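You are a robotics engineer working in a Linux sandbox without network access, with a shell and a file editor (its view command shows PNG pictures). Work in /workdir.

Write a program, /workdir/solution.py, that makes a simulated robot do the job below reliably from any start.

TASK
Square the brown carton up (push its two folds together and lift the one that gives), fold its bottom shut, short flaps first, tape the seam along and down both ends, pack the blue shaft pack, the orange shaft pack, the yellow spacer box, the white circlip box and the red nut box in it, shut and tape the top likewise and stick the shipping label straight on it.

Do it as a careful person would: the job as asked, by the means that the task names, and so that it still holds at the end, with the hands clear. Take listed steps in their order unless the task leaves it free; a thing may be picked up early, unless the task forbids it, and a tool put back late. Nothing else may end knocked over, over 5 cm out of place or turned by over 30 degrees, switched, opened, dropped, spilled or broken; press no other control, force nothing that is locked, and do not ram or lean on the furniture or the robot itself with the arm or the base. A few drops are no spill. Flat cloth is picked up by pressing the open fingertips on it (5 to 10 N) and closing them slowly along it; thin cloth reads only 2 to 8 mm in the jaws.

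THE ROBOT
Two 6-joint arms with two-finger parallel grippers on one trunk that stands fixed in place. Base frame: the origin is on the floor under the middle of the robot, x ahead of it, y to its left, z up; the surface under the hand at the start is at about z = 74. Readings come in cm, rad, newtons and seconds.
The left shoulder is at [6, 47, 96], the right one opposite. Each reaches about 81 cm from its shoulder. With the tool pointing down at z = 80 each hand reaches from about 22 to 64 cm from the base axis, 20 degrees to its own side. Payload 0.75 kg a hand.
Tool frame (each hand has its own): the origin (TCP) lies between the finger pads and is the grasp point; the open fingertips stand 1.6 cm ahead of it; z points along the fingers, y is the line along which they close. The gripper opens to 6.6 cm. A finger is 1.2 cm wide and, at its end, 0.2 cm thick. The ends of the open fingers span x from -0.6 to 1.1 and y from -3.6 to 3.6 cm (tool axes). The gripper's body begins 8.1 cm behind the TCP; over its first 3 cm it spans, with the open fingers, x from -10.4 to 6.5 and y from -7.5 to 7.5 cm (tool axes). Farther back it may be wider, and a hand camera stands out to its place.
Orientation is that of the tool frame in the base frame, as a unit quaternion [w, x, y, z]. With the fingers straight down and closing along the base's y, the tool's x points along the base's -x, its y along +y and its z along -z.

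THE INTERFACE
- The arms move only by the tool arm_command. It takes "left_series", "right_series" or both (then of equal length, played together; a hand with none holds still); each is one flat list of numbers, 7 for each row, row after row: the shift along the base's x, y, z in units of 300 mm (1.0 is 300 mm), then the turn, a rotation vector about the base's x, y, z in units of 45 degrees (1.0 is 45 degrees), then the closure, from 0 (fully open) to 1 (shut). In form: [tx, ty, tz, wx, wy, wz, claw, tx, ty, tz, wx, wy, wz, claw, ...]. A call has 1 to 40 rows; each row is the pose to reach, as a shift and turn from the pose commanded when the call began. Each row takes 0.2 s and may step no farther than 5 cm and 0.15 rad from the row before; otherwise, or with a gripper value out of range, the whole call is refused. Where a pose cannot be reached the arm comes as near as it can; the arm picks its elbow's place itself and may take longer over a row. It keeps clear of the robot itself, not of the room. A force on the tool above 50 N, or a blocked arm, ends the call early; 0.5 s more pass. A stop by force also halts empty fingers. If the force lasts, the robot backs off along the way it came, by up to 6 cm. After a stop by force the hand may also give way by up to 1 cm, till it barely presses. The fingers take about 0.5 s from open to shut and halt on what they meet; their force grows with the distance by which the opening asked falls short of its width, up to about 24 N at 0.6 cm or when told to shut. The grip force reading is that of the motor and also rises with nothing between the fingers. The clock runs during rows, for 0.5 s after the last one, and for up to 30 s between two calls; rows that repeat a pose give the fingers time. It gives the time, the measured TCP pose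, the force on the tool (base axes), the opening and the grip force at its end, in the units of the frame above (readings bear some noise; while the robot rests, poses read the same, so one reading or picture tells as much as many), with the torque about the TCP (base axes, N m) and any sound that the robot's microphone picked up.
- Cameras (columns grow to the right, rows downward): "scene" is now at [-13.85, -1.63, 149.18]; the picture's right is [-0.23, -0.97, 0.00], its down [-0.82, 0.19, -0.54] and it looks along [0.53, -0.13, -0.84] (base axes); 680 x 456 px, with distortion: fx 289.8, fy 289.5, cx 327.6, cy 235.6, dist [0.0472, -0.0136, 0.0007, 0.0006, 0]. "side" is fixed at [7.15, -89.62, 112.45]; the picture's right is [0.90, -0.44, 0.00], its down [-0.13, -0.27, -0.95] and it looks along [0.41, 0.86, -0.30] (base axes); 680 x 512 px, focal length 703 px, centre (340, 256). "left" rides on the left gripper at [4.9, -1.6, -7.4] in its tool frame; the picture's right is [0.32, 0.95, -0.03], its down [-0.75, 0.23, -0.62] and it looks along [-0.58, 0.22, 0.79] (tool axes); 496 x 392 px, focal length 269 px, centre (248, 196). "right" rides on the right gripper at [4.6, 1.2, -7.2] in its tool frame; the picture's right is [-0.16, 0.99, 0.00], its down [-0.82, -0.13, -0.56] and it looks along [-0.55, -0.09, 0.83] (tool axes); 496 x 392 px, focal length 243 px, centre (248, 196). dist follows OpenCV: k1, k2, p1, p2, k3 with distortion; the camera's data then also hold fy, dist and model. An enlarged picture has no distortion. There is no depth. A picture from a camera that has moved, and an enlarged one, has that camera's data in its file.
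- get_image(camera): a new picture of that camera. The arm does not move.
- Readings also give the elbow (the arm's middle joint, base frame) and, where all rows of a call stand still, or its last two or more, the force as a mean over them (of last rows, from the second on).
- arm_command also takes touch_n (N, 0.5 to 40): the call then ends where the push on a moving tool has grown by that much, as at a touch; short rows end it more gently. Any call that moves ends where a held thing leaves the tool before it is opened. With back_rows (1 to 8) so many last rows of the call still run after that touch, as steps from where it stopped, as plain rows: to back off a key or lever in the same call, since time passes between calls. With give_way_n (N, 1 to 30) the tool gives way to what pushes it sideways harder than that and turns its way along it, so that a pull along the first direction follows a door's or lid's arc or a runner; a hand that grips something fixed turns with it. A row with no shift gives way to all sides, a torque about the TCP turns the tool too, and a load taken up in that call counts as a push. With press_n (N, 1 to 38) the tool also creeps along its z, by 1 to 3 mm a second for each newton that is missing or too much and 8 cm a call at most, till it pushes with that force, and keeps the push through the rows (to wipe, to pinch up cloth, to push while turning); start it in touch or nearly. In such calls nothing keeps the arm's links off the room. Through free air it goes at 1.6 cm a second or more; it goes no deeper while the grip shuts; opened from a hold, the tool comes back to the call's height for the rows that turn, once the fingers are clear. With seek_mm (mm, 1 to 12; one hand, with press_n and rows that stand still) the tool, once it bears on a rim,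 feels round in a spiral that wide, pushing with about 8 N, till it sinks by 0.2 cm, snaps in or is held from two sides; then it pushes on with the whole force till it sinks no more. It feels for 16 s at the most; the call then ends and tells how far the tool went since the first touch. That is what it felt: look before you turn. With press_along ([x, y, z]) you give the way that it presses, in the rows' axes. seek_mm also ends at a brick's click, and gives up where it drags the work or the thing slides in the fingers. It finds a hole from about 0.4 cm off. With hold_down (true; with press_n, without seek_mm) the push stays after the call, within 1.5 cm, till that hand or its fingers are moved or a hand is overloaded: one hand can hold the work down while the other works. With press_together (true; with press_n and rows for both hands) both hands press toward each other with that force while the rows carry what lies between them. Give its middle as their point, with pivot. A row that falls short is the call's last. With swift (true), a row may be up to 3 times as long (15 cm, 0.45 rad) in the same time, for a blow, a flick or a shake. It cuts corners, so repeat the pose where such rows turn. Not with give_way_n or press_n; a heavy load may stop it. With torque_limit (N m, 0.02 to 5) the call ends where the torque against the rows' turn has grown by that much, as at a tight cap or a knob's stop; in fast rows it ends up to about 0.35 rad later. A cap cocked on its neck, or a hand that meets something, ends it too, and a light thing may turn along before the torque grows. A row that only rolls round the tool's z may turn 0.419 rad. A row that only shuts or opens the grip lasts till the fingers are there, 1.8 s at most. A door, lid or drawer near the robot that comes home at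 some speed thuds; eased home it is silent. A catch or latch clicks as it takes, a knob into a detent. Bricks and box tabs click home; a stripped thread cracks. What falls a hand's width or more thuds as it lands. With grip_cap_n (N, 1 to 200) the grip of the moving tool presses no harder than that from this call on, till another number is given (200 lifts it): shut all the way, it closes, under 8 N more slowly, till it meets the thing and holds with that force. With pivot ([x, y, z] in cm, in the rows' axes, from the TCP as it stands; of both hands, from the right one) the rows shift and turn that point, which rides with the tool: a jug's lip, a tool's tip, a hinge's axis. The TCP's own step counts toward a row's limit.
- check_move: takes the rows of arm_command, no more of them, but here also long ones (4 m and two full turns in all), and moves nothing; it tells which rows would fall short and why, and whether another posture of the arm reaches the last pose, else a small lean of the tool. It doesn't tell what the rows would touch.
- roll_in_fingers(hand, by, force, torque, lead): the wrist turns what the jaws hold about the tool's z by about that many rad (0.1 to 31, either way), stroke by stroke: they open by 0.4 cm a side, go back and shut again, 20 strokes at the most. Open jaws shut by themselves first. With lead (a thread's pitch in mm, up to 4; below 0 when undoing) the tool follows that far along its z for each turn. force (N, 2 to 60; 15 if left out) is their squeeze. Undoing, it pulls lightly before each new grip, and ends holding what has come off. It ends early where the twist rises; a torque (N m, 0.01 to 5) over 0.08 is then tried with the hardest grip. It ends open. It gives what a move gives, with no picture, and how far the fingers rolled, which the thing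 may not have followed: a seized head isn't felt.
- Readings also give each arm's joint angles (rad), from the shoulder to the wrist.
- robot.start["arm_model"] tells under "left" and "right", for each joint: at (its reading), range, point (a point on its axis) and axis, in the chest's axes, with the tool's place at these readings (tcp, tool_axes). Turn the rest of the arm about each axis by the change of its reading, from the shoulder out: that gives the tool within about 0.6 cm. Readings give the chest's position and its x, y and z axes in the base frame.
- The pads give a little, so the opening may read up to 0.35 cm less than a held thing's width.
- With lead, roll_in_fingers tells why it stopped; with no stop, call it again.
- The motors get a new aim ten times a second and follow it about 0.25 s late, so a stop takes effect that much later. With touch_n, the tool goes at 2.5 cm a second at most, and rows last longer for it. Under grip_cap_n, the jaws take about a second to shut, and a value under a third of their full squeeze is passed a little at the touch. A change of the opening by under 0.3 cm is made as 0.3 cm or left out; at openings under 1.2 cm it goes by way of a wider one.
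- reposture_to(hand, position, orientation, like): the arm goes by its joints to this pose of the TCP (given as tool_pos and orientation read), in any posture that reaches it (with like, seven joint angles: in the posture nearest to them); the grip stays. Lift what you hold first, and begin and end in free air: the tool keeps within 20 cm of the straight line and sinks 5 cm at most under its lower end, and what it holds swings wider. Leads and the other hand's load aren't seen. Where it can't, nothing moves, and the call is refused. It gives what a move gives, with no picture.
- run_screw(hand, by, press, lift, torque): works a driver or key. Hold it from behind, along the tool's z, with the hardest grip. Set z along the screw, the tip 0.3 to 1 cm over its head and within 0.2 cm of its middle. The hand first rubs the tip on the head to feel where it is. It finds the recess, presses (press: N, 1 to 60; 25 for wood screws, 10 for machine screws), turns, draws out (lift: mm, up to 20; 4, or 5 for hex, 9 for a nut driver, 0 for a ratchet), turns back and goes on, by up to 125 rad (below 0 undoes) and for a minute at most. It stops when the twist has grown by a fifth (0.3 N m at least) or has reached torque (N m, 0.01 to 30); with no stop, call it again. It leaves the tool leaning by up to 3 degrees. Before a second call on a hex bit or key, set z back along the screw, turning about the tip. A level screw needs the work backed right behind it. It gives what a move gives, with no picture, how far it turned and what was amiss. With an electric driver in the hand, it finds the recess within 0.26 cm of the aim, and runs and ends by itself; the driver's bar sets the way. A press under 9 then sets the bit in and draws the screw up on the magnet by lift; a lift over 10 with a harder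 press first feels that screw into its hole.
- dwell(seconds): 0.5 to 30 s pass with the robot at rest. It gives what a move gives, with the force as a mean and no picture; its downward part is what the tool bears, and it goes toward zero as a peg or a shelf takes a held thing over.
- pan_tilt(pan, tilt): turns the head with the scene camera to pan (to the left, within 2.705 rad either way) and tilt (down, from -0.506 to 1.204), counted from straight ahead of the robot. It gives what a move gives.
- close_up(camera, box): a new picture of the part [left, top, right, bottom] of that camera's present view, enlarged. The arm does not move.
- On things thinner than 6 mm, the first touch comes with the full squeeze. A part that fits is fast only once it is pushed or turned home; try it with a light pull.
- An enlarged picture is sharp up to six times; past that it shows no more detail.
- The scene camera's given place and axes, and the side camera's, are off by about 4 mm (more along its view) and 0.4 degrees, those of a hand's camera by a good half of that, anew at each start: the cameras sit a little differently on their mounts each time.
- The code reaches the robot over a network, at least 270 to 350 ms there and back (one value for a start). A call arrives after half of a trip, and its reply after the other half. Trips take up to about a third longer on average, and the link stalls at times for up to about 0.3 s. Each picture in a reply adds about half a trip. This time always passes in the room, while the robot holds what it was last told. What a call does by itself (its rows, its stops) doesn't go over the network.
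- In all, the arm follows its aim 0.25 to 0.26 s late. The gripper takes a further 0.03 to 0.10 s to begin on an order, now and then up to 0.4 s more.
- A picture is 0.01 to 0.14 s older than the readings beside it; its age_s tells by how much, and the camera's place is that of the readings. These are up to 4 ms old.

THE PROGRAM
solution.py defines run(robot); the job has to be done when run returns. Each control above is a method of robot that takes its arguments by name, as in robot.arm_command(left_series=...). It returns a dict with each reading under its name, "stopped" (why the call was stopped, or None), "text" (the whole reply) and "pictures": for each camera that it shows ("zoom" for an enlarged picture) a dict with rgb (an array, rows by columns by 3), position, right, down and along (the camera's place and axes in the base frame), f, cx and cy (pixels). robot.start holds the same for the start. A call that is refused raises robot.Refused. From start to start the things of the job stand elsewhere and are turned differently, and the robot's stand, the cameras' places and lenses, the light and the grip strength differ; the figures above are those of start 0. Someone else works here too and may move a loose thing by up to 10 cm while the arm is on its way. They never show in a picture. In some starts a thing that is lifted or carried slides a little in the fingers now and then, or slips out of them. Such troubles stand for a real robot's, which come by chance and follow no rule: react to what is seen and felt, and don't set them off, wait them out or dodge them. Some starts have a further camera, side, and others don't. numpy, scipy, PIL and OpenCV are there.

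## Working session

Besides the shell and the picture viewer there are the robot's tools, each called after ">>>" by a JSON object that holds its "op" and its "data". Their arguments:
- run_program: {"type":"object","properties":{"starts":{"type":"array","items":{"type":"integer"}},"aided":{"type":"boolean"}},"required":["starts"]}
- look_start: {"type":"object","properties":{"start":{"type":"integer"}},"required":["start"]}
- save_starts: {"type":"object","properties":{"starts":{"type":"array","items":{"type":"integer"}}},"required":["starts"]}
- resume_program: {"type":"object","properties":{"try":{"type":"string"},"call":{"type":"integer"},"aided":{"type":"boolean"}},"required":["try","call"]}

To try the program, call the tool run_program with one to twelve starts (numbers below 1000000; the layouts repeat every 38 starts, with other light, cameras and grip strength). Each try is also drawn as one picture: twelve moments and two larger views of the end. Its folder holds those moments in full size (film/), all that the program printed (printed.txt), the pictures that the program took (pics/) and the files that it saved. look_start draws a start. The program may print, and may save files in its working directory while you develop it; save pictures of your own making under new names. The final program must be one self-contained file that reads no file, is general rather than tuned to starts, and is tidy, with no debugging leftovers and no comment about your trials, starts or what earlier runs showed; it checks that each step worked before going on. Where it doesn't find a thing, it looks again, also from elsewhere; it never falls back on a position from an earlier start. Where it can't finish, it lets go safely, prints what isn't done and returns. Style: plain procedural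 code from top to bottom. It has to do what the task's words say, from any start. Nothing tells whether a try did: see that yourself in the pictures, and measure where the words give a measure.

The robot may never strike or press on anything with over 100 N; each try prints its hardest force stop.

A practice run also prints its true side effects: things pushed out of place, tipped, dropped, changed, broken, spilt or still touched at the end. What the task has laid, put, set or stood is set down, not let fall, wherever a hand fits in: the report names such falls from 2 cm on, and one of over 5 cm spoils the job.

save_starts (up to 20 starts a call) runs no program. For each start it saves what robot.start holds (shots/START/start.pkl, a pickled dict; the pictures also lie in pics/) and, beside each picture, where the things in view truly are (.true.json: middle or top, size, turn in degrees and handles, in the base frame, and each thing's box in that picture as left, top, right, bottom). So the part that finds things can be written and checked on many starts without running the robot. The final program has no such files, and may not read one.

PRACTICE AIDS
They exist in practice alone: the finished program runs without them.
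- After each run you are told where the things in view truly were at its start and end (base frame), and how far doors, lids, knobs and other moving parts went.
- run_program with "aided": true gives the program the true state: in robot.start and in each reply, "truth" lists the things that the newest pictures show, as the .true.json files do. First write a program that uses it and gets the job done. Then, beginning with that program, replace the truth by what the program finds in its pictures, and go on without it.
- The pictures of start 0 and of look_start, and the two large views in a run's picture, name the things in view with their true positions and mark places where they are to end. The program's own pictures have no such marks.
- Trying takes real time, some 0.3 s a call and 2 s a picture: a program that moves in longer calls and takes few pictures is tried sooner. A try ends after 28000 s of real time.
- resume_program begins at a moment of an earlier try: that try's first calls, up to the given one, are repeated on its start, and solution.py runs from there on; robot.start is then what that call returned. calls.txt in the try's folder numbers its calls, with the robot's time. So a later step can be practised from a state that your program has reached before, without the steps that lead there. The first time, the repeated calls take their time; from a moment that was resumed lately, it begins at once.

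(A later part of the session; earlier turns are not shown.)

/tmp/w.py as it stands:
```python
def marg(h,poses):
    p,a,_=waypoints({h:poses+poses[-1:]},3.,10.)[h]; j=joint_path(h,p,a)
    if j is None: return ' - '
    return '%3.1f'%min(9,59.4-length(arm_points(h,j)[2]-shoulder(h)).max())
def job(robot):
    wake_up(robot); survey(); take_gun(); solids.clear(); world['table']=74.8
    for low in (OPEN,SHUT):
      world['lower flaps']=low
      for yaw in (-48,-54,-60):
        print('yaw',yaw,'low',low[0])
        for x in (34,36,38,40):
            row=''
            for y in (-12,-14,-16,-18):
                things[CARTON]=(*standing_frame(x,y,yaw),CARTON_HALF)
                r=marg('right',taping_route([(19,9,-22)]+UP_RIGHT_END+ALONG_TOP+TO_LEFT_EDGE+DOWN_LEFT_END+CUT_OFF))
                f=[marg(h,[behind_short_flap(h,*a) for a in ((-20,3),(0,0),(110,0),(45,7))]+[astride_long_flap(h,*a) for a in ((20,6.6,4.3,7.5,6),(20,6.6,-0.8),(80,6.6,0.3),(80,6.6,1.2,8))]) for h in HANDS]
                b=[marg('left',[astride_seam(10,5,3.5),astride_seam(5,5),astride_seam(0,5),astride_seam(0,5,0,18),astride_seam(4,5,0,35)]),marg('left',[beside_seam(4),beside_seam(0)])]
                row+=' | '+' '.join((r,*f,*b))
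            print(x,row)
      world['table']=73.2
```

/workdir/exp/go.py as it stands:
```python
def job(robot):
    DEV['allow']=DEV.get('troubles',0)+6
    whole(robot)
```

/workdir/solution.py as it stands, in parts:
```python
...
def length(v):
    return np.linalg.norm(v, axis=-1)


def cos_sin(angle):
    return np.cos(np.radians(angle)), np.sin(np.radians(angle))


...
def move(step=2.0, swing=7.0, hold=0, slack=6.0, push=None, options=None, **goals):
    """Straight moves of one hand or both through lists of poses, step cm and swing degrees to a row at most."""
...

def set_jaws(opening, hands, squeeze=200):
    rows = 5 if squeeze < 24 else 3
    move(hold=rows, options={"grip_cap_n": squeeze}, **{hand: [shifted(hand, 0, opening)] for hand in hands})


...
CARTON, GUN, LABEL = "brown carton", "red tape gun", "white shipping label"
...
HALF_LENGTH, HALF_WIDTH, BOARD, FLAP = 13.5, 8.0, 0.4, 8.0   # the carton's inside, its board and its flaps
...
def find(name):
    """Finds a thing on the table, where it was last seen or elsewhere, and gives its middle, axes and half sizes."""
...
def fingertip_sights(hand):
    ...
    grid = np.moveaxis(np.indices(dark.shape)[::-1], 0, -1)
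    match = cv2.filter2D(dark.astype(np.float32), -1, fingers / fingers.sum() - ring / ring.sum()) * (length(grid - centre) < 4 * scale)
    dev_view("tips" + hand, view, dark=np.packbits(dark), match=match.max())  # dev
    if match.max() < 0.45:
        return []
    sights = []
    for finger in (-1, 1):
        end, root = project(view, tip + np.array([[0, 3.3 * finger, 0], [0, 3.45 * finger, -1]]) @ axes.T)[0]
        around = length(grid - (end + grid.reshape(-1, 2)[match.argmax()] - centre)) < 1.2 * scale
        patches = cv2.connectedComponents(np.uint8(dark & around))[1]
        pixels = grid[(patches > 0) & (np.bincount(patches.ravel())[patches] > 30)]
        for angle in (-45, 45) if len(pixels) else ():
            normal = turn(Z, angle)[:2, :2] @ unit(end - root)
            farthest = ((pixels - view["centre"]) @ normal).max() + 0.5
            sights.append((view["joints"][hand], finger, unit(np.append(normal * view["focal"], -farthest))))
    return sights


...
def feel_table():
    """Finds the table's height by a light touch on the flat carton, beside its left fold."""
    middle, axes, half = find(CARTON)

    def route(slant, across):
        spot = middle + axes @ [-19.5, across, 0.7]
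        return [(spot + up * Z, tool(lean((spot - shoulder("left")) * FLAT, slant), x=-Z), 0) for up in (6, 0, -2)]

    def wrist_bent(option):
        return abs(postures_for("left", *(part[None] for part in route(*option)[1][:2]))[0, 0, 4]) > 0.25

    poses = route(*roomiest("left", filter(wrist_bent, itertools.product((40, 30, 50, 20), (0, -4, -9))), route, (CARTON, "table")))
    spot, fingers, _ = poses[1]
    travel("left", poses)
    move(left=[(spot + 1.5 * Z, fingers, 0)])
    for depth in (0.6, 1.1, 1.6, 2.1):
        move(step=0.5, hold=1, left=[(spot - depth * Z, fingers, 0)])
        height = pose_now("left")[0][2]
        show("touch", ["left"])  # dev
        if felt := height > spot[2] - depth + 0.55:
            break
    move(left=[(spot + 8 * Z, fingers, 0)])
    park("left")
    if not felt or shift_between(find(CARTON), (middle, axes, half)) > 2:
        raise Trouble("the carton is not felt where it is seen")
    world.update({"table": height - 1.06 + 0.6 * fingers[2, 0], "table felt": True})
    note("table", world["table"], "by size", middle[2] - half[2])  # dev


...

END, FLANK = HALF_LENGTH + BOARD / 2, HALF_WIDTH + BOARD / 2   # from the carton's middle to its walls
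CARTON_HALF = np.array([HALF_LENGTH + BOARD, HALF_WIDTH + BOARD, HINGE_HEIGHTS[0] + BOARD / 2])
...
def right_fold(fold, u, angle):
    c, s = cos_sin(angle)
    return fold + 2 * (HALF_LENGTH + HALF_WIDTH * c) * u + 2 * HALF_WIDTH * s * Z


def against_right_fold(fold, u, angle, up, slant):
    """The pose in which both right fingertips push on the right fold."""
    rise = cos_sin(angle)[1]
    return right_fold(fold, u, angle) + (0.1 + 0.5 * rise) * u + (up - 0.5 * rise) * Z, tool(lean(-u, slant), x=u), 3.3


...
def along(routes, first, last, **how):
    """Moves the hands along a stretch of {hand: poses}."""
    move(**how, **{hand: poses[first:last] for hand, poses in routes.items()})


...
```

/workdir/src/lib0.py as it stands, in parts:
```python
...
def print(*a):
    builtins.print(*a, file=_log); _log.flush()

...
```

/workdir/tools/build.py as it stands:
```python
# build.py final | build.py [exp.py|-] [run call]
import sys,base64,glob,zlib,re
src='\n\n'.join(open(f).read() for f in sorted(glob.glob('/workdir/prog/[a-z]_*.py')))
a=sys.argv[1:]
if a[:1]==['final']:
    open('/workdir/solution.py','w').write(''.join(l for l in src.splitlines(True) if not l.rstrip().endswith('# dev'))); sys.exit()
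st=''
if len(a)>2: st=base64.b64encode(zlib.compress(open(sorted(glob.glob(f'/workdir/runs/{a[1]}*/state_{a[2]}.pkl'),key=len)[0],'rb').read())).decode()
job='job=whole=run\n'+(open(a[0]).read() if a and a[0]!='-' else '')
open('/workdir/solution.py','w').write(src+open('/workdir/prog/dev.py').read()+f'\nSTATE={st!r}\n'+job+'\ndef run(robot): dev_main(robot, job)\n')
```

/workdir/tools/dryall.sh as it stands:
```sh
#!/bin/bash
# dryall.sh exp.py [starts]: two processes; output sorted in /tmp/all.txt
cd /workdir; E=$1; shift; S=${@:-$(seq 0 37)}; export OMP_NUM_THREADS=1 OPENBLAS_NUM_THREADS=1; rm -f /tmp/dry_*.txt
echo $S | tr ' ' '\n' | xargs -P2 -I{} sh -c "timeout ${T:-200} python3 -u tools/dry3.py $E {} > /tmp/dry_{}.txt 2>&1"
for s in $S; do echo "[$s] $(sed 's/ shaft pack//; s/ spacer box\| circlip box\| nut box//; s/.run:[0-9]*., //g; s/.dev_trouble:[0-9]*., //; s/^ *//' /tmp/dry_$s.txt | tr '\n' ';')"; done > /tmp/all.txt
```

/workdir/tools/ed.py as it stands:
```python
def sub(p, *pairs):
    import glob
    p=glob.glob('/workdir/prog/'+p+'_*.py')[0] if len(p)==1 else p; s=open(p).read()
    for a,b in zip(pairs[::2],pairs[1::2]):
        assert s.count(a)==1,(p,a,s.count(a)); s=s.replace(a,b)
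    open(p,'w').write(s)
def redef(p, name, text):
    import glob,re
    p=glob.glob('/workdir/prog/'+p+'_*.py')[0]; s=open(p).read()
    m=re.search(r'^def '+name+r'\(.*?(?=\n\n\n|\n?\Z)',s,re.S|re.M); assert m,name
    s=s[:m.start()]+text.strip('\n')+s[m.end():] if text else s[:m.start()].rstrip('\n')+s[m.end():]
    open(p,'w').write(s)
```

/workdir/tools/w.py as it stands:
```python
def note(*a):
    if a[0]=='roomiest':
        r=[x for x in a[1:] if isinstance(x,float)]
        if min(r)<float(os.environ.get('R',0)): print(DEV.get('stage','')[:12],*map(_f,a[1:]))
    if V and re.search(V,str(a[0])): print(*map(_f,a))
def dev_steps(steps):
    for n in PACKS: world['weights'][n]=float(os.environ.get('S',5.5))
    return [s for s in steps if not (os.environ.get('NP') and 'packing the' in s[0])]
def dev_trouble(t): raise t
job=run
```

```bash
cd /workdir && cat prog/h_shut.py prog/k_flip.py prog/m_label.py
```

```text
# ------------------------------------------------------------------ folding the flaps

def on_carton(tip, fingers, opening, hand="right"):
    """A pose that is given in the carton's own frame; for the left hand, turned by half a turn about the carton's middle."""
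    middle, axes, _ = things[CARTON]
    axes = axes @ turn(Z, 180 * (hand == "left"))
    return middle + axes @ tip, axes @ fingers, opening


def with_both(pose, rows, **how):
    """Moves both hands through pose(hand, *row) for each of the rows."""
    move(**how, **{hand: [pose(hand, *row) for row in rows] for hand in HANDS})


def slanted_routes(pose, slants, rows, hands=HANDS):
    """{hand: poses} through pose(hand, slant, *row), at the first of the slants with which that arm has room."""
    def route(hand, slant):
        return [pose(hand, slant, *row) for row in rows]

    return {hand: route(*most_room(hand, [(hand, slant) for slant in slants], route, AT_WORK, 0.3)[1]) for hand in hands}


def behind_short_flap(hand, slant, angle, back=0.0):
    """A pose with both fingertips on the outside of a short flap.

    While it is steep, the pads bear on it high up, so that the carton cannot slip sideways and fold flat between the hands.
    """
    tip = turn(Y, -angle) @ [np.interp(angle, [45, 90], [0.3, 0.7]), 0, np.interp(angle, [55, 90], [6.3, 5])]
    fingers = tool(lean(-X, np.interp(angle, [-20, 0, 22, 45], [slant, 73, 58, slant])), x=-Z)
    return on_carton([END + back, 0, HINGE_HEIGHTS[1]] + tip, fingers, 5.6, hand)


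def inside_flap(hand, slant, outward, angle, up=0.0):
    """A pose with the fingertips on the inside of a flap that leans out by this angle."""
    c, s = cos_sin(angle)
    return on_carton(outward * (CARTON_HALF - 0.9 + 6 * s) + (4.9 + 6 * c + up) * Z, tool(lean(-X, slant), x=X), 0, hand)


def astride_long_flap(hand, roll, opening, up, back=0.0, aside=3.2):
    """A pose with one finger outside a long flap and the other, whose place is given, over the short flap beside it."""
    fingers = turn(Y, 62) @ turn(Z, -roll) @ tool(-Z, x=X)
    return on_carton([END - 4.3 + back, -aside, HINGE_HEIGHTS[1] + up] + opening / 2 * fingers[:, 1], fingers, opening, hand)


def astride_seam(hand, slant, up, opening=5.0, aside=0.0):
    """A pose with a fingertip over each long flap: for the right hand near the middle, for the left one at its end."""
    return on_carton([4 if hand == "right" else 11, -aside, CARTON_HALF[2] + 0.3 + up], tool(lean(-X, slant), x=X), opening, hand)


def bend_flaps_outward(*ways):
    """Bends the short flaps (X) or the long ones (-Y) outward: opposite ones at once, so that the pushes balance."""
    rows = [(ways[0], -30, 5)] + [(way, angle) for way in ways for angle in (-25, 0, 20, 36, 37, 36, 10, -25)] + [(ways[-1], -25, 5)]
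    along(come_to_carton(lambda: slanted_routes(inside_flap, (35, 43, 50, 58, 65), rows)), 1, None, step=0.9)


def crease_short_flaps():
    """Folds both short flaps in at once. They spring back half way. A long flap that leans inward would block them."""
    if max(world["upper flaps"][::2]) > 3.5:
        bend_flaps_outward(-Y)
        see_standing(np.where([1, 0, 1, 0], -10, world["upper flaps"]))
    rows = [(-20, 2.5), (-20, 0.5)] + [(angle,) for angle in (0, 22, 45, 70, 90, 110, 80, 45)] + [(45, 6)]
    routes = come_to_carton(lambda: slanted_routes(behind_short_flap, (50, 44, 56, 38), rows))
    near, _, far, _ = world["upper flaps"]
    along(routes, 1, -3, step=0.8)
    blocked = max(map(held_up_by, HANDS)) > 2
    look("scene"); angles("shorts"); show("creased")  # dev
    along(routes, -3, None, step=1.2)
    world["upper flaps"] = (min(near, 3), 55, min(far, 3), 55)
    if blocked:
        raise Trouble("the short flaps do not fold in")


def drawing_over_route(hand):
    """Poses that take a hand astride its long flap: from above or, if that leans inward already, from the end."""
    angle = world["upper flaps"][2 * (hand == "left")]
    if angle > 15:
        rows = [(48, 6.6, up, back) for up, back in ((1.4, 8), (1.2, 4), (1.2, 0))]
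    else:
        rows = [(20, 6.6, up, back, 4.6 - 0.11 * np.clip(angle, -25, 3)) for up, back in ((4.3, 7.5), (4.3, 2), (3.2, 0))]
        rows += [(20, 6.6, -0.8), (35, 6.6, -0.3)]
    return [astride_long_flap(hand, *row) for row in rows + [(48, 6.6, 0, 0, 3.7), (62, 6.6, 0.2, 0, 3.6), (80, 6.6, 0.3)]]


def draw_long_flaps_over():
    """Each hand holds a short flap down with one finger, and draws a long flap over it with the other."""
    routes = come_to_carton(lambda: {hand: drawing_over_route(hand) for hand in HANDS})
    along(routes, 1, 4, step=1.2)
    exert(left=-26 * Z, right=-26 * Z)
    along(routes, 4, None, step=1, swing=3.5, push={hand: things[CARTON][1] @ [0, -5 * SIDE[hand], -26] for hand in HANDS})
    show("rolled"); look("scene"); angles()  # dev
    for _ in range(3):
        with_both(astride_long_flap, [(80, opening, 0.3) for opening in (6.6, 4.6, 2.2)], step=0.3, hold=3, push=dict.fromkeys(HANDS, -26 * Z))
        show("closed")  # dev
        see_standing((70, 90, 70, 90), spread=3)
        if max(reading(hand, "width") for hand in HANDS) < 2.75:
            return
    raise Trouble("the long flaps do not come over the short ones")


def leave_long_flap(hand, opening):
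    move(step=0.4, hold=1, push={hand: 0 * Z}, **{hand: [astride_long_flap(hand, 80, opening, 0.35)]})
    move(step=1, **{hand: [astride_long_flap(hand, 80, opening, up, back) for up, back in ((opening / 8.5, 0), (0.8, 4), (1.2, 8))]})


def press_long_flaps_down():
    """The right hand takes both long flaps over from above, and presses them shut once the left hand is out."""
    leave_long_flap("right", 6.6)
    see_standing((40, 88, 68, 90), (30, 86, 65, 90), (-25, 86, 68, 90))
    if world["upper flaps"][0] < 20:
        leave_long_flap("left", 6.6)
        raise Trouble("the near flap has not come over")
    route = [astride_seam("right", 45, up, 6.6, aside) for up, aside in ((10, 3.5), (6, 3), (5.2, 0), (1.5, -0.2))]
    travel("right", route)
    move(step=0.8, right=route[1:])
    look("scene"); angles("astride"); show("astride", ["right"])  # dev
    leave_long_flap("left", 4.5)
    look("scene"); angles("fork out")  # dev
    move(step=0.5, right=[astride_seam("right", 45, 0.5, 6.6), astride_seam("right", 45, 0, 6.6)])
    exert(right=-12 * Z)
    show("held", ["right"])  # dev
    if held_up_by("right") > 1.2:
        raise Trouble("the flaps do not go down")
    see_shut()


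def hold_shut():
    """The left hand's pads hold the long flaps and the carton down."""
    routes = come_to_carton(lambda: slanted_routes(astride_seam, (17, 19, 22, 26, 32), [(4,), (-0.1,)], ["left"]), see_shut)
    along(routes, 1, None, step=0.8)
    exert(left=-22 * Z)
    show("held", ["left"])  # dev


def fold_shut():
    """Folds the short flaps in and the long ones over them. The left hand stays and holds these down."""
    if world["upper flaps"][2] > 72:
        return hold_shut()
    if max(world["upper flaps"][::2]) <= 15:
        crease_short_flaps()
    draw_long_flaps_over()
    ckpt()  # dev
    press_long_flaps_down()
    hold_shut()
    exert(right=0 * Z)
    move(right=[shifted("right", 5 * Z)])
    park("right")
    see_shut()
# ------------------------------------------------------------------ turning the carton over

def on_end_wall(hand, frame, height, twist, tilt, out=0.0, up=0.0):
    """The pose in which both pads of a hand bear on the end wall on its side."""
    half_turn = turn(Z, 180 * (hand == "left"))
    tip = [CARTON_HALF[0] + 0.6 * abs(cos_sin(tilt)[1]) + out, 0, height]
    return in_frame((frame[0] + up * Z, frame[1] @ half_turn), tip, turn(X, twist) @ tool(lean(-X, 90 - tilt), x=Z), FULL_OPENING)


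def squeezing_route(hand, goal, way, twist, tilt):
    """Poses that come at an end wall, carry the carton to the goal and leave it. With a way of 1 or -1 they roll it over."""
    middle, axes, _ = things[CARTON]
    start, height = np.array([*middle[:2], yaw_of(axes[:, 0])]), -1.5 if way else 2.5
    poses = [on_end_wall(hand, (middle, axes), height, twist, tilt, out, up) for out, up in ((2.5, 6), (2, 0), (0, 0))]
    for t, lift in [(t, 2.5 if way else 0.8) for t in np.linspace(0, 1, 19)] + [(1, 0)]:
        (place, level), (c, s) = standing_frame(*(start + t * (goal - start))), cos_sin(180 * t * abs(way))
        rolled = level @ turn(X, 180 * t * way)
        above_mat = (place[2] - world["table"] - MAT + height) * c if c > 0 else (height - CARTON_HALF[2]) * c
        frame = place * FLAT + (world["table"] + MAT + min(above_mat + lift + 20 * s, 21)) * Z - height * rolled[:, 2], rolled
        poses.append(on_end_wall(hand, frame, height, twist, tilt * c))
    return poses + [on_end_wall(hand, frame, height, twist, tilt * c, out, up) for out, up in ((2.5, 0.3), (3, 7))]


def carry_by_ends(goal, way=0):
    """Takes the standing carton between both hands and stands it at the goal; with a way of 1 or -1, the other way up."""
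    grips = sorted(itertools.product(range(-180, 180, 10), (17, -17)), key=lambda grip: -grip[1] * cos_sin(grip[0])[0])

    def route_of(hand):
        return squeezing_route(hand, goal, way, *roomiest(hand, grips, lambda *grip: squeezing_route(hand, goal, way, *grip), AT_WORK))

    def pushes(yaw):
        return {hand: 18 * SIDE[hand] * heading(yaw) for hand in HANDS}

    routes = come_to_carton(lambda: {hand: route_of(hand) for hand in HANDS})
    along(routes, 1, 2)
    along(routes, 2, 3, step=0.5)
    exert(**pushes(yaw_of(things[CARTON][1][:, 0])))
    show("squeeze")  # dev
    along(routes, 3, 4, step=0.6)
    along(routes, 4, -3, step=1.5, swing=5, push=pushes(goal[2]))
    show("carried"); look("scene"); angles()  # dev
    along(routes, -3, -2, step=0.4, hold=1)
    exert(left=0 * Z, right=0 * Z)
    along(routes, -2, None, step=1.2)
    if way:
        world.update({"lower flaps": SHUT, "upper flaps": OPEN})
    note_standing(goal)
    see_standing()
# ------------------------------------------------------------------ the label

LABEL_EDGE, LABEL_PINCH, LABEL_ACROSS = 5.7, 1.2, 3.4   # from its middle to its free edge; how much is pinched; its w on the carton


def at_label_edge(roll, slant, back=0.0, up=0.0, opening=0.0):
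    """A pose with one finger above the label's free edge and the other below it."""
    return in_frame(things[LABEL], [LABEL_PINCH - LABEL_EDGE - back, 0, up], tool(lean(X, slant), y=roll * Z), opening)


def peeling_route(roll, slant):
    return ([at_label_edge(roll, slant, back, up, 2.6) for back, up in ((5, 4), (3, 0), (0, 0))]
            + [at_label_edge(roll, slant, back, up) for back, up in ((1, 1), (2, 3), (4, 6), (6, 13))])


def laying_label(roll, way, up, dip=45.0, opening=0.0, askew=(0.0, 0.0)):
    """The left hand's pose over the carton. askew is how far the label is swung and shifted in the fingers."""
    fingers = tool(lean(X, 90 - dip), y=roll * Z)
    return on_carton([way, LABEL_ACROSS, CARTON_HALF[2] + up] - askew[1] * fingers[:, 0], fingers @ turn(Y, -askew[0]), opening)


def see_label_in_hand(roll):
    """How far the drooping label is swung and shifted in the fingers, or None if it does not show there."""
    tip, fingers = pose_now("left")

    def shape(numbers):
        swing, shift, slide, *droops = numbers
        axes = fingers @ turn(Y, swing)
        steps = [axes @ turn(X, roll * droop)[:, 2] * 2 * LABEL_EDGE / 3 for droop in np.cumsum([0, *droops])]
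        spine = np.cumsum([tip + axes @ [shift, 0, slide - LABEL_PINCH], *steps], 0)
        return [np.vstack([spine[k:k + 2] + side * HALF_SIZES[LABEL][1] * axes[:, 0] for side in (-1, 1)]) for k in range(3)]

    view = look_closely(tip + 5 * fingers[:, 2], 10)
    numbers, agreement, seen = best_fit(view, "white", hidden_part(view), shape, [[swing, 0, 0, 20, 6] for swing in (0, 8, -8, 16, -16, 25, -25)],
                                        [8, 0.6, 0.5, 8, 4])
    dev_view("label", view, parts=shape(numbers)); note("label in hand", numbers, agreement, seen)  # dev
    return numbers[:2] if agreement > 0.7 and seen > 0.4 else None


def label_lies_straight():
    middle, axes, _ = things[CARTON]

    def shape(numbers):
        return [corners_of(middle + axes @ [*numbers[:2], CARTON_HALF[2]], axes @ turn(Z, numbers[2]), HALF_SIZES[LABEL])]

    view = look_closely(corners_of(*things[CARTON]), 0)
    numbers, agreement, _ = best_fit(view, "white", hidden_part(view), shape, list(itertools.product((-2, 0, 2), (1, 3, 5), (-15, 0, 15))), [2, 2, 10], 0.25)
    dev_view("label", view, parts=shape(numbers)); note("label lies", numbers, agreement)  # dev
    return agreement > 0.7 and abs(numbers[2]) < 10


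def press_label(way):
    """Presses on the label with both right fingertips, and keeps pressing."""
    route = [on_carton([way + up / 3, LABEL_ACROSS, CARTON_HALF[2] + 0.3 + up], tool(lean(-X, 25), x=X), 4.0) for up in (3, 0)]
    if length(pose_sent("right")[0] - route[0][0]) > 8:
        travel("right", route)
    move(step=0.8, right=route)
    exert(right=-9 * Z)


def stop_pressing():
    exert(right=0 * Z)
    move(right=[shifted("right", 3 * Z)])


def peel_label():
    """Peels the label off its feeder and brings it over the carton. Gives the hand's roll, and how askew the label is in it."""
    find(LABEL)
    rolls = sorted((1, -1), key=lambda roll: -room_along("left", [laying_label(roll, -3, up) for up in (12, 2)], AT_WORK))
    roll, slant = roomiest("left", itertools.product(rolls, (65, 60, 55, 50)), peeling_route, (LABEL,))
    travel("left", peeling_route(roll, slant))
    check_unmoved("left", LABEL)
    routes = {"left": peeling_route(roll, slant)}
    along(routes, 1, 3, step=0.8, hold=1)
    set_jaws(0, ["left"])
    along(routes, 3, None, step=0.7)
    arms["left"]["load"] = np.array([[0, -1.5 * roll, 6, 5.5]])
    del solids[LABEL][0]
    travel("left", [laying_label(roll, -4, 11, 15), laying_label(roll, -3, 12), laying_label(roll, -3.6, 2)])
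    dev_label("shown")  # dev
    askew = see_label_in_hand(roll)
    if askew is None and confirmed(LABEL, look_closely(corners_of(*things[LABEL]), 5)):
        raise Trouble("the label is still on its feeder")
    return roll, (0, 0) if askew is None else askew


def stick_label():
    """Lays the label beside the seam, its free end first, and presses it on."""
    see_shut()
    roll, askew = peel_label()
    see_shut()
    move(left=[laying_label(roll, -3, 12, askew=askew)])
    move(step=0.7, left=[laying_label(roll, way, up, askew=askew) for way, up in ((-3, 7), (-3.6, 4), (-3.6, 2))])
    dev_label("laid")  # dev
    press_label(4.3)
    set_jaws(1.6, ["left"])
    move(step=0.6, left=[laying_label(roll, way, up, opening=1.6, askew=askew) for way, up in ((-6.5, 3.5), (-11, 8))])
    let_go_of_load("left")
    park("left")
    for way in (0.3, -3.7):
        stop_pressing()
        press_label(way)
    stop_pressing()
    park("right")
    dev_label("stuck")  # dev
    see_shut()
    if not label_lies_straight():
        print("Not done: the label does not lie straight on the carton.")
```

```bash
cd /workdir && cat prog/c_outline.py prog/d_things.py
```

```text
# ------------------------------------------------------------------ outlines in pictures

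# Hue range and the ranges of saturation to try, both of log(red / green) and log(green / blue).
COLOURS = {"brown": (25, 80, [(0.17, 1.2), (0.2, 0.68)]), "blue": (190, 260, [(0.25, 2), (0.38, 2)]),
           "orange": (22, 60, [(0.45, 2), (0.62, 2)]), "yellow": (62, 100, [(0.4, 2), (0.62, 2)]),
           "red": (-25, 27, [(0.3, 2), (0.45, 2)]), "green": (130, 202, [(0.16, 2), (0.24, 2)])}


def colour_logs(view, blur=0.8):
    """Logarithms of the colours, with the camera's colour cast taken out."""
    logs = np.log(cv2.GaussianBlur(view["rgb"].astype(np.float32), (0, 0), blur) + 8)
    if view["camera"] not in world["casts"]:
        pale = logs[(np.ptp(logs, axis=2) < 0.3) & (logs.max(2) < 5.5)]
        pale = pale[pale.mean(1) > np.percentile(pale.mean(1), 95) - 0.8]
        world["casts"][view["camera"]] = np.median(pale - pale.mean(1, keepdims=True), 0)
    return logs - world["casts"][view["camera"]]


def colour_masks(view, colour):
    """Several masks, from generous to strict, of what has this colour."""
    logs = colour_logs(view)
    warm, yellow = logs[..., 0] - logs[..., 1], logs[..., 1] - logs[..., 2]
    hue, saturation, light = (np.degrees(np.arctan2(yellow, warm)) + 60) % 360 - 60, np.hypot(warm, yellow), logs.mean(2)
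    if colour == "white":
        brightest = np.percentile(light, 99.7)
        masks = [(saturation < 0.25) & (light > brightest - less) for less in (0.62, 0.5, 0.4, 0.31, 0.23, 0.16, 0.1)]
    else:
        low, high, ranges = COLOURS[colour]
        masks = [(hue > low) & (hue < high) & (saturation > least) & (saturation < most) for least, most in ranges]
    if colour == "orange" and masks[1].any():   # in bright light it is as pale as the carton, but redder
        masks.append(masks[0] & (logs[..., 0] > np.percentile(logs[masks[1], 0], 70) - 0.12))
    return [cv2.medianBlur(mask.astype(np.uint8), 3) for mask in masks]


def pixels_per_cm(view, point):
    return view["focal"][0] / project(view, np.asarray(point))[1]


def point_at(view, pixel, height):
    """Where the line of sight through a pixel of an undistorted picture comes to this height."""
    place, axes = camera_pose(view)
    ray = axes @ np.append((pixel - view["centre"]) / view["focal"], 1)
    return place + ray * (height - place[2]) / min(ray[2], -1e-3)


def silhouette(view, parts):
    """Mask of a shape that is given as a list of convex parts, each by its corners."""
    mask = np.zeros(view["rgb"].shape[:2], np.uint8)
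    for part in parts:
        cv2.fillConvexPoly(mask, cv2.convexHull(np.int32(16 * project(view, part)[0].clip(-9999, 9999))), 1, shift=4)
    return mask


def hidden_part(view, screens=()):
    """Mask of the picture's rim and of what the robot and the given convex parts may cover."""
    platform = [np.array([[x, y, PLATFORM_TOP] for x in (8, PLATFORM_FRONT) for y in (-62, 62)])] * (view["camera"] == "scene")
    hidden = cv2.dilate(silhouette(view, [*screens, *platform]), np.ones((9, 9), np.uint8))
    cv2.rectangle(hidden, (0, 0), hidden.shape[::-1], 1, 6)
    for hand in HANDS:
        middles, radii = arm_balls(hand, view["joints"][hand][None], view["openings"][hand], loaded=False)
        upper_arm = np.linspace(shoulder(hand), arm_points(hand, view["joints"][hand])[3], 6)
        pixels, depths = project(view, np.vstack([middles[0], upper_arm]))
        for pixel, depth, radius in zip(pixels, depths, 1.15 * np.r_[radii, [5] * 6] + 0.4):
            if depth > 1.3 * radius:
                cv2.circle(hidden, np.int32(pixel).tolist(), int(radius * view["focal"][0] / depth), 1, -1)
    return hidden > 0


def outline_gaps(view, pose, parts, pixels):
    """How many pixels outside a shape's outline each of the pixels lies."""
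    gaps = []
    for part in parts:
        corners = project(view, part, pose)[0]
        corners = corners[cv2.convexHull(corners.astype(np.float32), returnPoints=False)[:, 0]]
        normals = unit((np.roll(corners, -1, 0) - corners) @ [[0, -1], [1, 0]] + 1e-12)
        gaps.append((pixels @ normals.T - (corners * normals).sum(1)).max(1))
    return np.min(gaps, 0)


def edge_pixels(mask, hidden):
    """The visible pixels on a mask's outer edges, and their outward directions."""
    contours = cv2.findContours(mask, cv2.RETR_EXTERNAL, cv2.CHAIN_APPROX_NONE)[0]
    contours = [contour for contour in contours if len(contour) > 20]
    filled = cv2.GaussianBlur(cv2.drawContours(np.zeros(mask.shape, np.float32), contours, -1, 1, -1), (0, 0), 1.5)
    pixels = np.vstack([np.zeros((0, 2), int)] + [contour[:, 0] for contour in contours])
    columns, rows = pixels[~hidden[pixels[:, 1], pixels[:, 0]]].T
    outward = unit(1e-9 - np.stack(np.gradient(filled)[::-1], -1)[rows, columns])
    return np.column_stack([columns, rows]) + outward / 2, outward


def fit_outline(view, edges, hidden, shape, guesses, spread, tolerance=0.17):
    """Fits shape(numbers) to edges, from the best of the guesses on, which hold to about spread.

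    Gives the numbers, the share of the shape's visible outline that the edges confirm, and that share of its whole outline.
    """
    pose, middle = camera_pose(view), np.vstack(shape(guesses[0])).mean(0)
    scale = pixels_per_cm(view, middle)
    pixels, outward = (part[::max(1, int(0.2 * scale))] for part in edges)

    def matching(numbers, reach):
        gaps, beyond = outline_gaps(view, pose, shape(numbers), np.vstack([pixels, pixels + outward])).reshape(2, -1)
        return pixels[(np.abs(gaps) < reach * scale + 1) & (beyond - gaps > 0.8)]

    def misfit(steps, near, reach):
        gaps = outline_gaps(view, pose, shape(guess + steps * spread), near) / (0.3 * reach * scale)
        return np.r_[np.sign(gaps) * np.sqrt(np.log1p(gaps ** 2)), steps]

    guess = np.array(max(guesses, key=lambda numbers: len(matching(numbers, 1.5))), float)
    steps = np.zeros(len(guess))
    for reach in (3.0, 1.0, 0.4):
        steps = least_squares(misfit, steps, args=(matching(guess + steps * spread, reach), reach), max_nfev=12, ftol=1e-3).x
    numbers = guess + steps * spread
    own = silhouette(view, shape(numbers))
    whole, visible = (edge_pixels(own, part)[0] for part in (np.zeros_like(hidden), hidden))
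    confirmed = (cKDTree(edges[0]).query(visible)[0] < tolerance * scale + 1).sum()
    return numbers, confirmed / (len(visible) + 1), confirmed / (len(whole) + 1)


def best_fit(view, colour, hidden, shape, guesses, spread, tolerance=0.17):
    """The best fit of a shape to any of a colour's masks."""
    return max((fit_outline(view, edge_pixels(mask, hidden), hidden, shape, guesses, np.array(spread), tolerance)
                for mask in colour_masks(view, colour)), key=lambda fit: fit[1] * fit[2])
# ------------------------------------------------------------------ finding the things

PACKS = ("blue shaft pack", "orange shaft pack")
BOXES = ("yellow spacer box", "white circlip box", "red nut box")
CARTON, GUN, LABEL = "brown carton", "red tape gun", "white shipping label"
HALF_SIZES = {**dict.fromkeys(PACKS, (12.3, 1.5, 1.4)), **dict.fromkeys(BOXES, (3.72, 2.5, 1.87)),
              CARTON: (21.5, 13.1, 0.77), GUN: (15.35, 6.25, 2.9), LABEL: (5.7, 3.8, 0.01)}
FEEDER_HEIGHT = 7.5
WORK_AREA = (np.array([49.0, -14.0, 78.0]), np.eye(3), np.array([30.0, 72.0, 9.0]))
HALF_LENGTH, HALF_WIDTH, BOARD, FLAP = 13.5, 8.0, 0.4, 8.0   # the carton's inside, its board and its flaps
HINGE_HEIGHTS = (5.1, 4.7, 5.1, 4.7)                         # above the walls' middle: near, right, far and left flap
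OPEN, SHUT = (0, 0, 0, 0), (90, 90, 90, 90)                  # the angles of these flaps
SPREAD, HALF_OPEN = (-15, -15, -15, -15), (34, 86, 34, 86)
MAT = 0.2
GUN_HUB = np.array([3.55, 1.0, 0.0])


def carton_blocks(middle, axes, upper, lower, corner_angle=90.0):
    """Each wall with its upper and its lower flap; upper and lower give the flaps' angles."""
    slant, blocks = heading(corner_angle), []
    for k, (along, hinge) in enumerate(zip((X, slant, -X, -slant), HINGE_HEIGHTS)):
        half, out = (HALF_LENGTH, HALF_WIDTH)[k % 2], np.array([along[1], -along[0], 0])
        centre = (-HALF_WIDTH * slant, HALF_LENGTH * X, HALF_WIDTH * slant, -HALF_LENGTH * X)[k] + BOARD / 2 * out
        blocks.append((centre, [along, out, Z], [half, BOARD / 2, hinge]))
        for up, angle in ((Z, upper[k]), (-Z, lower[k])):
            c, s = cos_sin(angle)
            blocks.append((centre + hinge * up + (FLAP / 2 - 0.1) * (c * up - s * out), [along, c * out + s * up, c * up - s * out],
                           [half - 0.3, BOARD / 2, FLAP / 2 + 0.1]))
    return [(middle + axes @ centre, axes @ np.transpose(rows), np.array(half)) for centre, rows, half in blocks]


def as_parts(blocks):
    return [corners_of(*block) for block in blocks]


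def gun_blocks(middle, axes):
    """The tape gun's handle, head and roll. Its x points to its head."""
    blocks = [([-8.85, -1.7, 0], 0, [6.45, 1.2, 1.7]), ([12, -3.6, 0], 0, [3.7, 2.8, 2.9])]
    blocks += [(GUN_HUB, yaw, [5.4, 2.2, 2.9]) for yaw in (0, 45, 90, 135)]
    return [(middle + axes @ centre, axes @ turn(Z, yaw), np.array(half)) for centre, yaw, half in blocks]


def gun_parts(middle, axes):
    """The tape gun's red parts: its handle and the hub of its roll."""
    rim = np.array([heading(angle) for angle in range(0, 360, 20)])
    handle = [[x, -1.7 + i * y, j * z] for x in (-15.3, -2.4) for y, z in ((1.05, 1.3), (0.6, 1.75)) for i in (-1, 1) for j in (-1, 1)]
    return [middle + np.array(part) @ axes.T for part in (handle, GUN_HUB + 2.45 * Z + 3.75 * rim)]


def as_block(name, numbers):
    """Middle, axes and half sizes of a thing on the table, from its x, y, yaw, scale and extra height."""
    x, y, yaw, scale, lift = numbers
    half = scale * np.array(HALF_SIZES[name])
    return np.array([x, y, world["table"] + lift + (FEEDER_HEIGHT if name == LABEL else half[2])]), turn(Z, yaw), half


def looks_of(name, block):
    """The shapes that a thing's colour may take. Of a white box, any side may be as dark as the table."""
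    middle, axes, _ = block
    corners = corners_of(*block)
    if name == CARTON:
        return [as_parts(carton_blocks(middle, axes @ turn(X, 90), OPEN, OPEN, 2.0))]
    if name == GUN:
        return [gun_parts(middle, axes)]
    if name == "white circlip box":
        return [[corners[[1, 3, 5, 7] + feet]] for feet in ([0, 2, 4, 6], [], [0, 2], [0, 4])]
    return [[corners]]


def may_be_at(name, spot):
    """Whether a spot is in the work area, on the table, and not far from where the thing was."""
    areas = [WORK_AREA, world.get("table top", WORK_AREA)]
    return gaps_to(spot, areas).max() <= 0 and (name not in things or gap_to(spot, [things[name]]) < 30)


def share_around(contour, mask, hidden):
    """How much of a narrow band round a patch belongs to the mask."""
    patch = cv2.drawContours(np.zeros_like(mask), [contour], -1, 1, -1)
    band = cv2.dilate(patch, np.ones((11, 11), np.uint8)) > cv2.dilate(patch, np.ones((5, 5), np.uint8))
    return mask[band & ~hidden].sum() / (band.sum() + 1)


def sightings(name, view):
    """Fits of a thing to each patch of its colour in the work area: (merit, agreement, share seen, numbers)."""
    hidden = hidden_part(view, as_parts(solids.get(CARTON, []) if name != CARTON else []))
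    spread = np.array([3, 3, 30, 0.03 if name in BOXES else 1e-4, 1e-4 if world["table felt"] else 1.0])
    anchor = np.vstack(looks_of(name, as_block(name, [0, 0, 0, 1, 0]))[0][:1 if name == GUN else None]).mean(0)
    others = [block for other in PACKS + BOXES + (LABEL,) if other != name for block in solids.get(other, [])]
    brown = colour_masks(view, "brown")[0]
    for mask in colour_masks(view, name.split()[0]):
        edges = edge_pixels(mask, hidden)
        for contour in cv2.findContours(mask, cv2.RETR_EXTERNAL, cv2.CHAIN_APPROX_SIMPLE)[0]:
            if cv2.contourArea(contour) < 100:
                continue
            spot = point_at(view, np.array(cv2.minAreaRect(contour)[0]), anchor[2])
            area = cv2.contourArea(cv2.convexHull(contour)) / pixels_per_cm(view, spot) ** 2
            sight = spot + np.outer([0, 1.5, 3], unit(camera_pose(view)[0] - spot))
            if not 5 < area < 12 * np.prod(HALF_SIZES[name][:2]) or not may_be_at(name, spot) or gap_to(sight, others).min() < 0.3:
                continue
            if "white" in name and share_around(contour, brown, hidden) > 0.55:   # a label on one of the leaflet's cartons
                continue
            guesses = [[*(spot - turn(Z, yaw) @ anchor)[:2], yaw, 1, 0] for yaw in range(-180, 180, 12)]
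            if name in things and gap_to(spot, [things[name]]) < 1:
                guesses.append([*things[name][0][:2], yaw_of(things[name][1][:, 0]), 1, 0])
            for k in range(len(looks_of(name, as_block(name, guesses[0])))):
                numbers, agreement, seen = fit_outline(view, edges, hidden, lambda n: looks_of(name, as_block(name, n))[k], guesses, spread)
                if abs(numbers[3] - 1) < 0.125:
                    yield agreement ** 2 * seen * area ** 0.15, agreement, seen, numbers


def note_place(name, block):
    """Notes where a thing is. With the label go the space under its free end, the feeder and its peeling bar."""
    things[name] = middle, axes, half = block
    solids[name] = gun_blocks(middle, axes) if name == GUN else [block]
    if name == LABEL:
        parts = [(-1.4 * Z, half + 1.4 * Z), ([3, 0, -FEEDER_HEIGHT / 2], [5.5, 5.9, FEEDER_HEIGHT / 2]), ([-2.5, 0, -1], [1, 5.2, 1])]
        solids[name] = [(middle + axes @ centre, axes, np.array(size)) for centre, size in parts]


def outline_of(block):
    middle, axes, half = block
    return middle + np.array([[x, y, 0] for x in np.linspace(-1, 1, 2 + int(half[0])) for y in (-1, 0, 1)]) * half @ axes.T


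def gap_to_others(name, block):
    return gap_to(outline_of(block), all_but(name)).min()


def spotted(name, view, least_seen):
    """Looks for a thing in one view and, if enough of its outline shows, notes where it is."""
    fits = [fit for fit in sightings(name, view) if fit[1] > 0.7 and fit[2] > least_seen]
    dev_view("spot_" + name.split()[0] + name.split()[-1], view)  # dev
    if not fits:
        note("not spotted", name, view["camera"])  # dev
        return False
    numbers = max(fits, key=lambda fit: fit[0])[3]
    if name != GUN and heading(numbers[2]) @ (X if name == LABEL else -Y) < 0:
        numbers[2] += 180
    note_place(name, as_block(name, numbers))
    dev_spotted(name, view, max(fits, key=lambda fit: fit[0])[1:])  # dev
    return True


def confirmed(name, view):
    """Whether a view shows a thing about where it is thought to be. If so, its place is corrected."""
    middle, axes, half = things[name]

    def block(numbers):
        return middle + axes @ numbers[:3], axes @ turn(Z, numbers[3]), half

    hidden = hidden_part(view, as_parts(solids[CARTON]) if name != CARTON else ())
    end_on = name in PACKS and view["camera"] in HANDS   # such a view tells little about the place along the pack
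    guesses, spread = [[way, 0, 0, 0] for way in ((0,) if end_on else (0, 3, -3, 6, -6, 9, -9))], [0.06 if end_on else 0.7, 0.7, 0.03, 4]
    numbers, agreement, seen = max((best_fit(view, name.split()[0], hidden, lambda n: looks_of(name, block(n))[k], guesses, spread)
                                    for k in range(len(looks_of(name, things[name])))), key=lambda fit: fit[1])
    dev_view("conf_" + name.split()[0] + name.split()[-1], view, parts=looks_of(name, block(numbers))[0])  # dev
    if agreement < 0.7 or seen < (0.2 if agreement > 0.9 else 0.3) or length(numbers[:2]) > 1.8 or abs(numbers[3]) > 10:
        note("not confirmed", name, view["camera"], numbers, agreement, seen)  # dev
        return False
    note_place(name, block(numbers * [1, 1, 0, 1]))
    dev_spotted(name, view, (agreement, seen))  # dev
    return True


def look_around(pan=-0.15):
    """Turns the head to the work area and gives views of its left, middle and right part."""
    ask("pan_tilt", pan=pan, tilt=0.85)
    look("scene")
    middle, axes, half = WORK_AREA
    return [look_closely(corners_of(middle + y * Y, axes, [half[0] - 4, half[1] - 42, 0]), 0) for y in (0, 40, -40)]


def searched_out(name, views):
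    """Looks closely at the likeliest patches in wide views until one of them is the thing."""
    fits = sorted((fit for view in views for fit in sightings(name, view)), key=lambda fit: -fit[0])
    tried = []
    for block in (as_block(name, fit[3]) for fit in fits):
        if len(tried) < 4 and all(length(block[0] - place) > 6 for place in tried):
            tried.append(block[0])
            if spotted(name, look_closely(corners_of(*block), 5), 0.6):
                return True
    return False


def peek(hand, target):
    """Brings a hand's camera above a point and gives its view, or None where the arm cannot get there."""
    away = unit((target - shoulder(hand)) * FLAT)
    for back, height, angle in itertools.product((4, 10, 16), (20, 27), (-15, 0, 15)):
        pose = (target - back * away + height * Z, tool(lean(away, angle), x=-away), FULL_OPENING)
        if room_along(hand, [pose]) > 3:
            travel(hand, [pose])
            return look(hand)
    return None


def find(name):
    """Finds a thing on the table, where it was last seen or elsewhere, and gives its middle, axes and half sizes."""
    if name in things:
        view = look_closely(corners_of(*things[name]), 5)
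        if spotted(name, view, 0.6) or confirmed(name, view):
            return things[name]
    free_hands = [hand for hand in HANDS if not arms[hand]["holds"]]
    spots = [things[name][0]] if name in things else []
    for pan in (-0.15, 0.1):
        for spot in spots:
            hand = min(free_hands, key=lambda hand: length(spot - shoulder(hand)))
            view = peek(hand, spot)
            if view and spotted(name, view, 0.5):
                return things[name]
        for hand in free_hands:
            park(hand)
        if searched_out(name, look_around(pan)):
            return things[name]
        spots = [np.array([x, y, world["table"]]) for y in (35, 8, -18, -45) for x in (32, 60)]
    raise Trouble(f"the {name} is not to be found")
```

```bash
cd /workdir && cat > tools/lint.py <<'EOF'
import ast,builtins,collections,re,symtable
src=open('/workdir/solution.py').read(); tree=ast.parse(src)
loads=collections.Counter(n.id for n in ast.walk(tree) if isinstance(n,ast.Name) and isinstance(n.ctx,ast.Load))
top=collections.Counter()
for n in tree.body:
    if isinstance(n,(ast.FunctionDef,ast.ClassDef)): top[n.name]+=1
    elif isinstance(n,ast.Assign):
        for t in n.targets:
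            for m in ast.walk(t):
                if isinstance(m,ast.Name): top[m.id]+=1
    elif isinstance(n,(ast.Import,ast.ImportFrom)):
        for a in n.names: top[a.asname or a.name]+=1
print('unused top',[k for k in top if not loads[k]]); print('twice',[k for k in top if top[k]>1])
def walk(t):
    for s in t.get_symbols():
        if s.is_global() and s.is_referenced() and s.get_name() not in top and not hasattr(builtins,s.get_name()): print('undefined',t.get_name(),s.get_name())
        if t.get_type()=='function' and s.is_local() and s.get_name() in top: print('shadows',t.get_name(),s.get_name())
    for c in t.get_children(): walk(c)
walk(symtable.symtable(src,'s','exec'))
for f in ast.walk(tree):
    if isinstance(f,ast.FunctionDef):
        L={n.id for n in ast.walk(f) if isinstance(n,ast.Name) and isinstance(n.ctx,ast.Load)}
        S={n.id for n in ast.walk(f) if isinstance(n,ast.Name) and isinstance(n.ctx,ast.Store)}|{a.arg for a in f.args.args}
        if S-L-{'_'}: print('unused in',f.name,S-L-{'_'})
print(len(src.splitlines()),'lines; longest',max(map(len,src.splitlines())), 'over 140:',sum(len(l)>140 for l in src.splitlines()))
print([l for l in src.splitlines() if re.search(r'\bdev|note\(|show\(|ckpt|truth|open\(',l)])
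print('triple blank', len(re.findall(r'\n\n\n\n',src)))
EOF
python3 tools/build.py final && python3 tools/lint.py; python3 tools/build.py exp/go.py; T=250 tools/dryall.sh tools/w.py 0 3 15 24 30 33; cut -c1-200 /tmp/all.txt
```

```text
unused top ['FLANK', 'run']
twice []
undefined top x
undefined top y
undefined top i
undefined top j
undefined top across
undefined top way
undefined top grip
shadows set_jaws squeeze
shadows fit_outline confirmed
shadows carton_blocks along
shadows find free_hands
shadows fingertip_sights around
shadows against_right_fold rise
unused in make_room {'half'}
2759 lines; longest 157 over 140: 25
[]
triple blank 0
[0] 0 ok 1191 433 12.4;
[3] 3 ok 1222 448 12.6;
[15] 15 ok 1243 459 15.0;
[24] squaring the 1.56 (25 40) -1.70 25 -99.00 0 inf;24 ok 1316 486 12.0;
[30] 30 ok 1188 434 9.7;
[33] 33 ok 1308 491 11.7;
```

```bash
cd /workdir && cat > /tmp/e2.py <<'EOF'
exec(open('/workdir/tools/ed.py').read())
sub('f',"END, FLANK = HALF_LENGTH + BOARD / 2, HALF_WIDTH + BOARD / 2   # from the carton's middle to its walls","END = HALF_LENGTH + BOARD / 2                                  # from the carton's middle to its end walls",
"""    rise = cos_sin(angle)[1]
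    return right_fold(fold, u, angle) + (0.1 + 0.5 * rise) * u + (up - 0.5 * rise) * Z""","""    risen = cos_sin(angle)[1]
    return right_fold(fold, u, angle) + (0.1 + 0.5 * risen) * u + (up - 0.5 * risen) * Z""")
sub('a',"""def set_jaws(opening, hands, squeeze=200):
    rows = 5 if squeeze < 24 else 3
    move(hold=rows, options={"grip_cap_n": squeeze}""","""def set_jaws(opening, hands, force=200):
    rows = 5 if force < 24 else 3
    move(hold=rows, options={"grip_cap_n": force}""")
sub('c',"""    confirmed = (cKDTree(edges[0]).query(visible)[0] < tolerance * scale + 1).sum()
    return numbers, confirmed / (len(visible) + 1), confirmed / (len(whole) + 1)""","""    matched = (cKDTree(edges[0]).query(visible)[0] < tolerance * scale + 1).sum()
    return numbers, matched / (len(visible) + 1), matched / (len(whole) + 1)""")
sub('d',"""    for k, (along, hinge) in""","""    for k, (way, hinge) in""","np.array([along[1], -along[0], 0])","np.array([way[1], -way[0], 0])","[along, out, Z]","[way, out, Z]","[along, c * out","[way, c * out",
"    free_hands = [hand","    empty_hands = [hand","min(free_hands, key","min(empty_hands, key","for hand in free_hands:","for hand in empty_hands:")
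sub('e',"        around = length(grid","        nearby = length(grid","dark & around","dark & nearby")
sub('l',"    middle, axes, half = find(CARTON)\n    needed","    middle, axes, _ = find(CARTON)\n    needed")
EOF
python3 /tmp/e2.py && python3 tools/build.py final && python3 tools/lint.py | grep -v 'undefined top'; grep -n FLANK prog/*.py tools/*.py | head -3;  python3 tools/build.py exp/go.py; T=250 tools/dryall.sh tools/w.py 0 3; cut -c1-200 /tmp/all.txt; python3 tools/build.py final; cp -r prog prog_124; cp solution.py /tmp/sol_124.py; tail -25 solution.py
```

```text
unused top ['run']
twice []
2759 lines; longest 157 over 140: 25
[]
triple blank 0
[0] 0 ok 1191 433 9.8;
[3] 3 ok 1222 448 10.2;
             ("making room", make_room),
             ("squaring the carton up", square_up),
             ("standing it on its top", stand_up),
             ("laying the tape gun ready", lambda: slide_gun([GUN_SLANT])),
             ("bringing the carton to the taping place", lambda: carry_by_flaps(world["taping place"])),
             ("shutting and taping its bottom", seal),
             ("bringing it to the packing place", lambda: carry_by_ends(world["packing place"])),
             ("turning it over", lambda: carry_by_ends(world["packing place"], 1)),
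             ("spreading its flaps", splay_flaps),
             *[(f"packing the {name}", functools.partial(pack, name)) for name in PACKS + BOXES],
             ("bringing it back to the taping place", lambda: carry_by_flaps(world["taping place"])),
             ("shutting and taping its top", seal),
             ("putting the tape gun back", put_gun_back),
             ("sticking the label on", stick_label)]
    failures = 0
    while steps and failures < 8:
        try:
            steps[0][1]()
            steps, failures = steps[1:], 0
        except Trouble as trouble:
            print(f"Trouble in {steps[0][0]}: {trouble}.")
            failures += 1
            free_hands()
    if steps:
        print("Not done: " + ", ".join(title for title, _ in steps) + ".")
```

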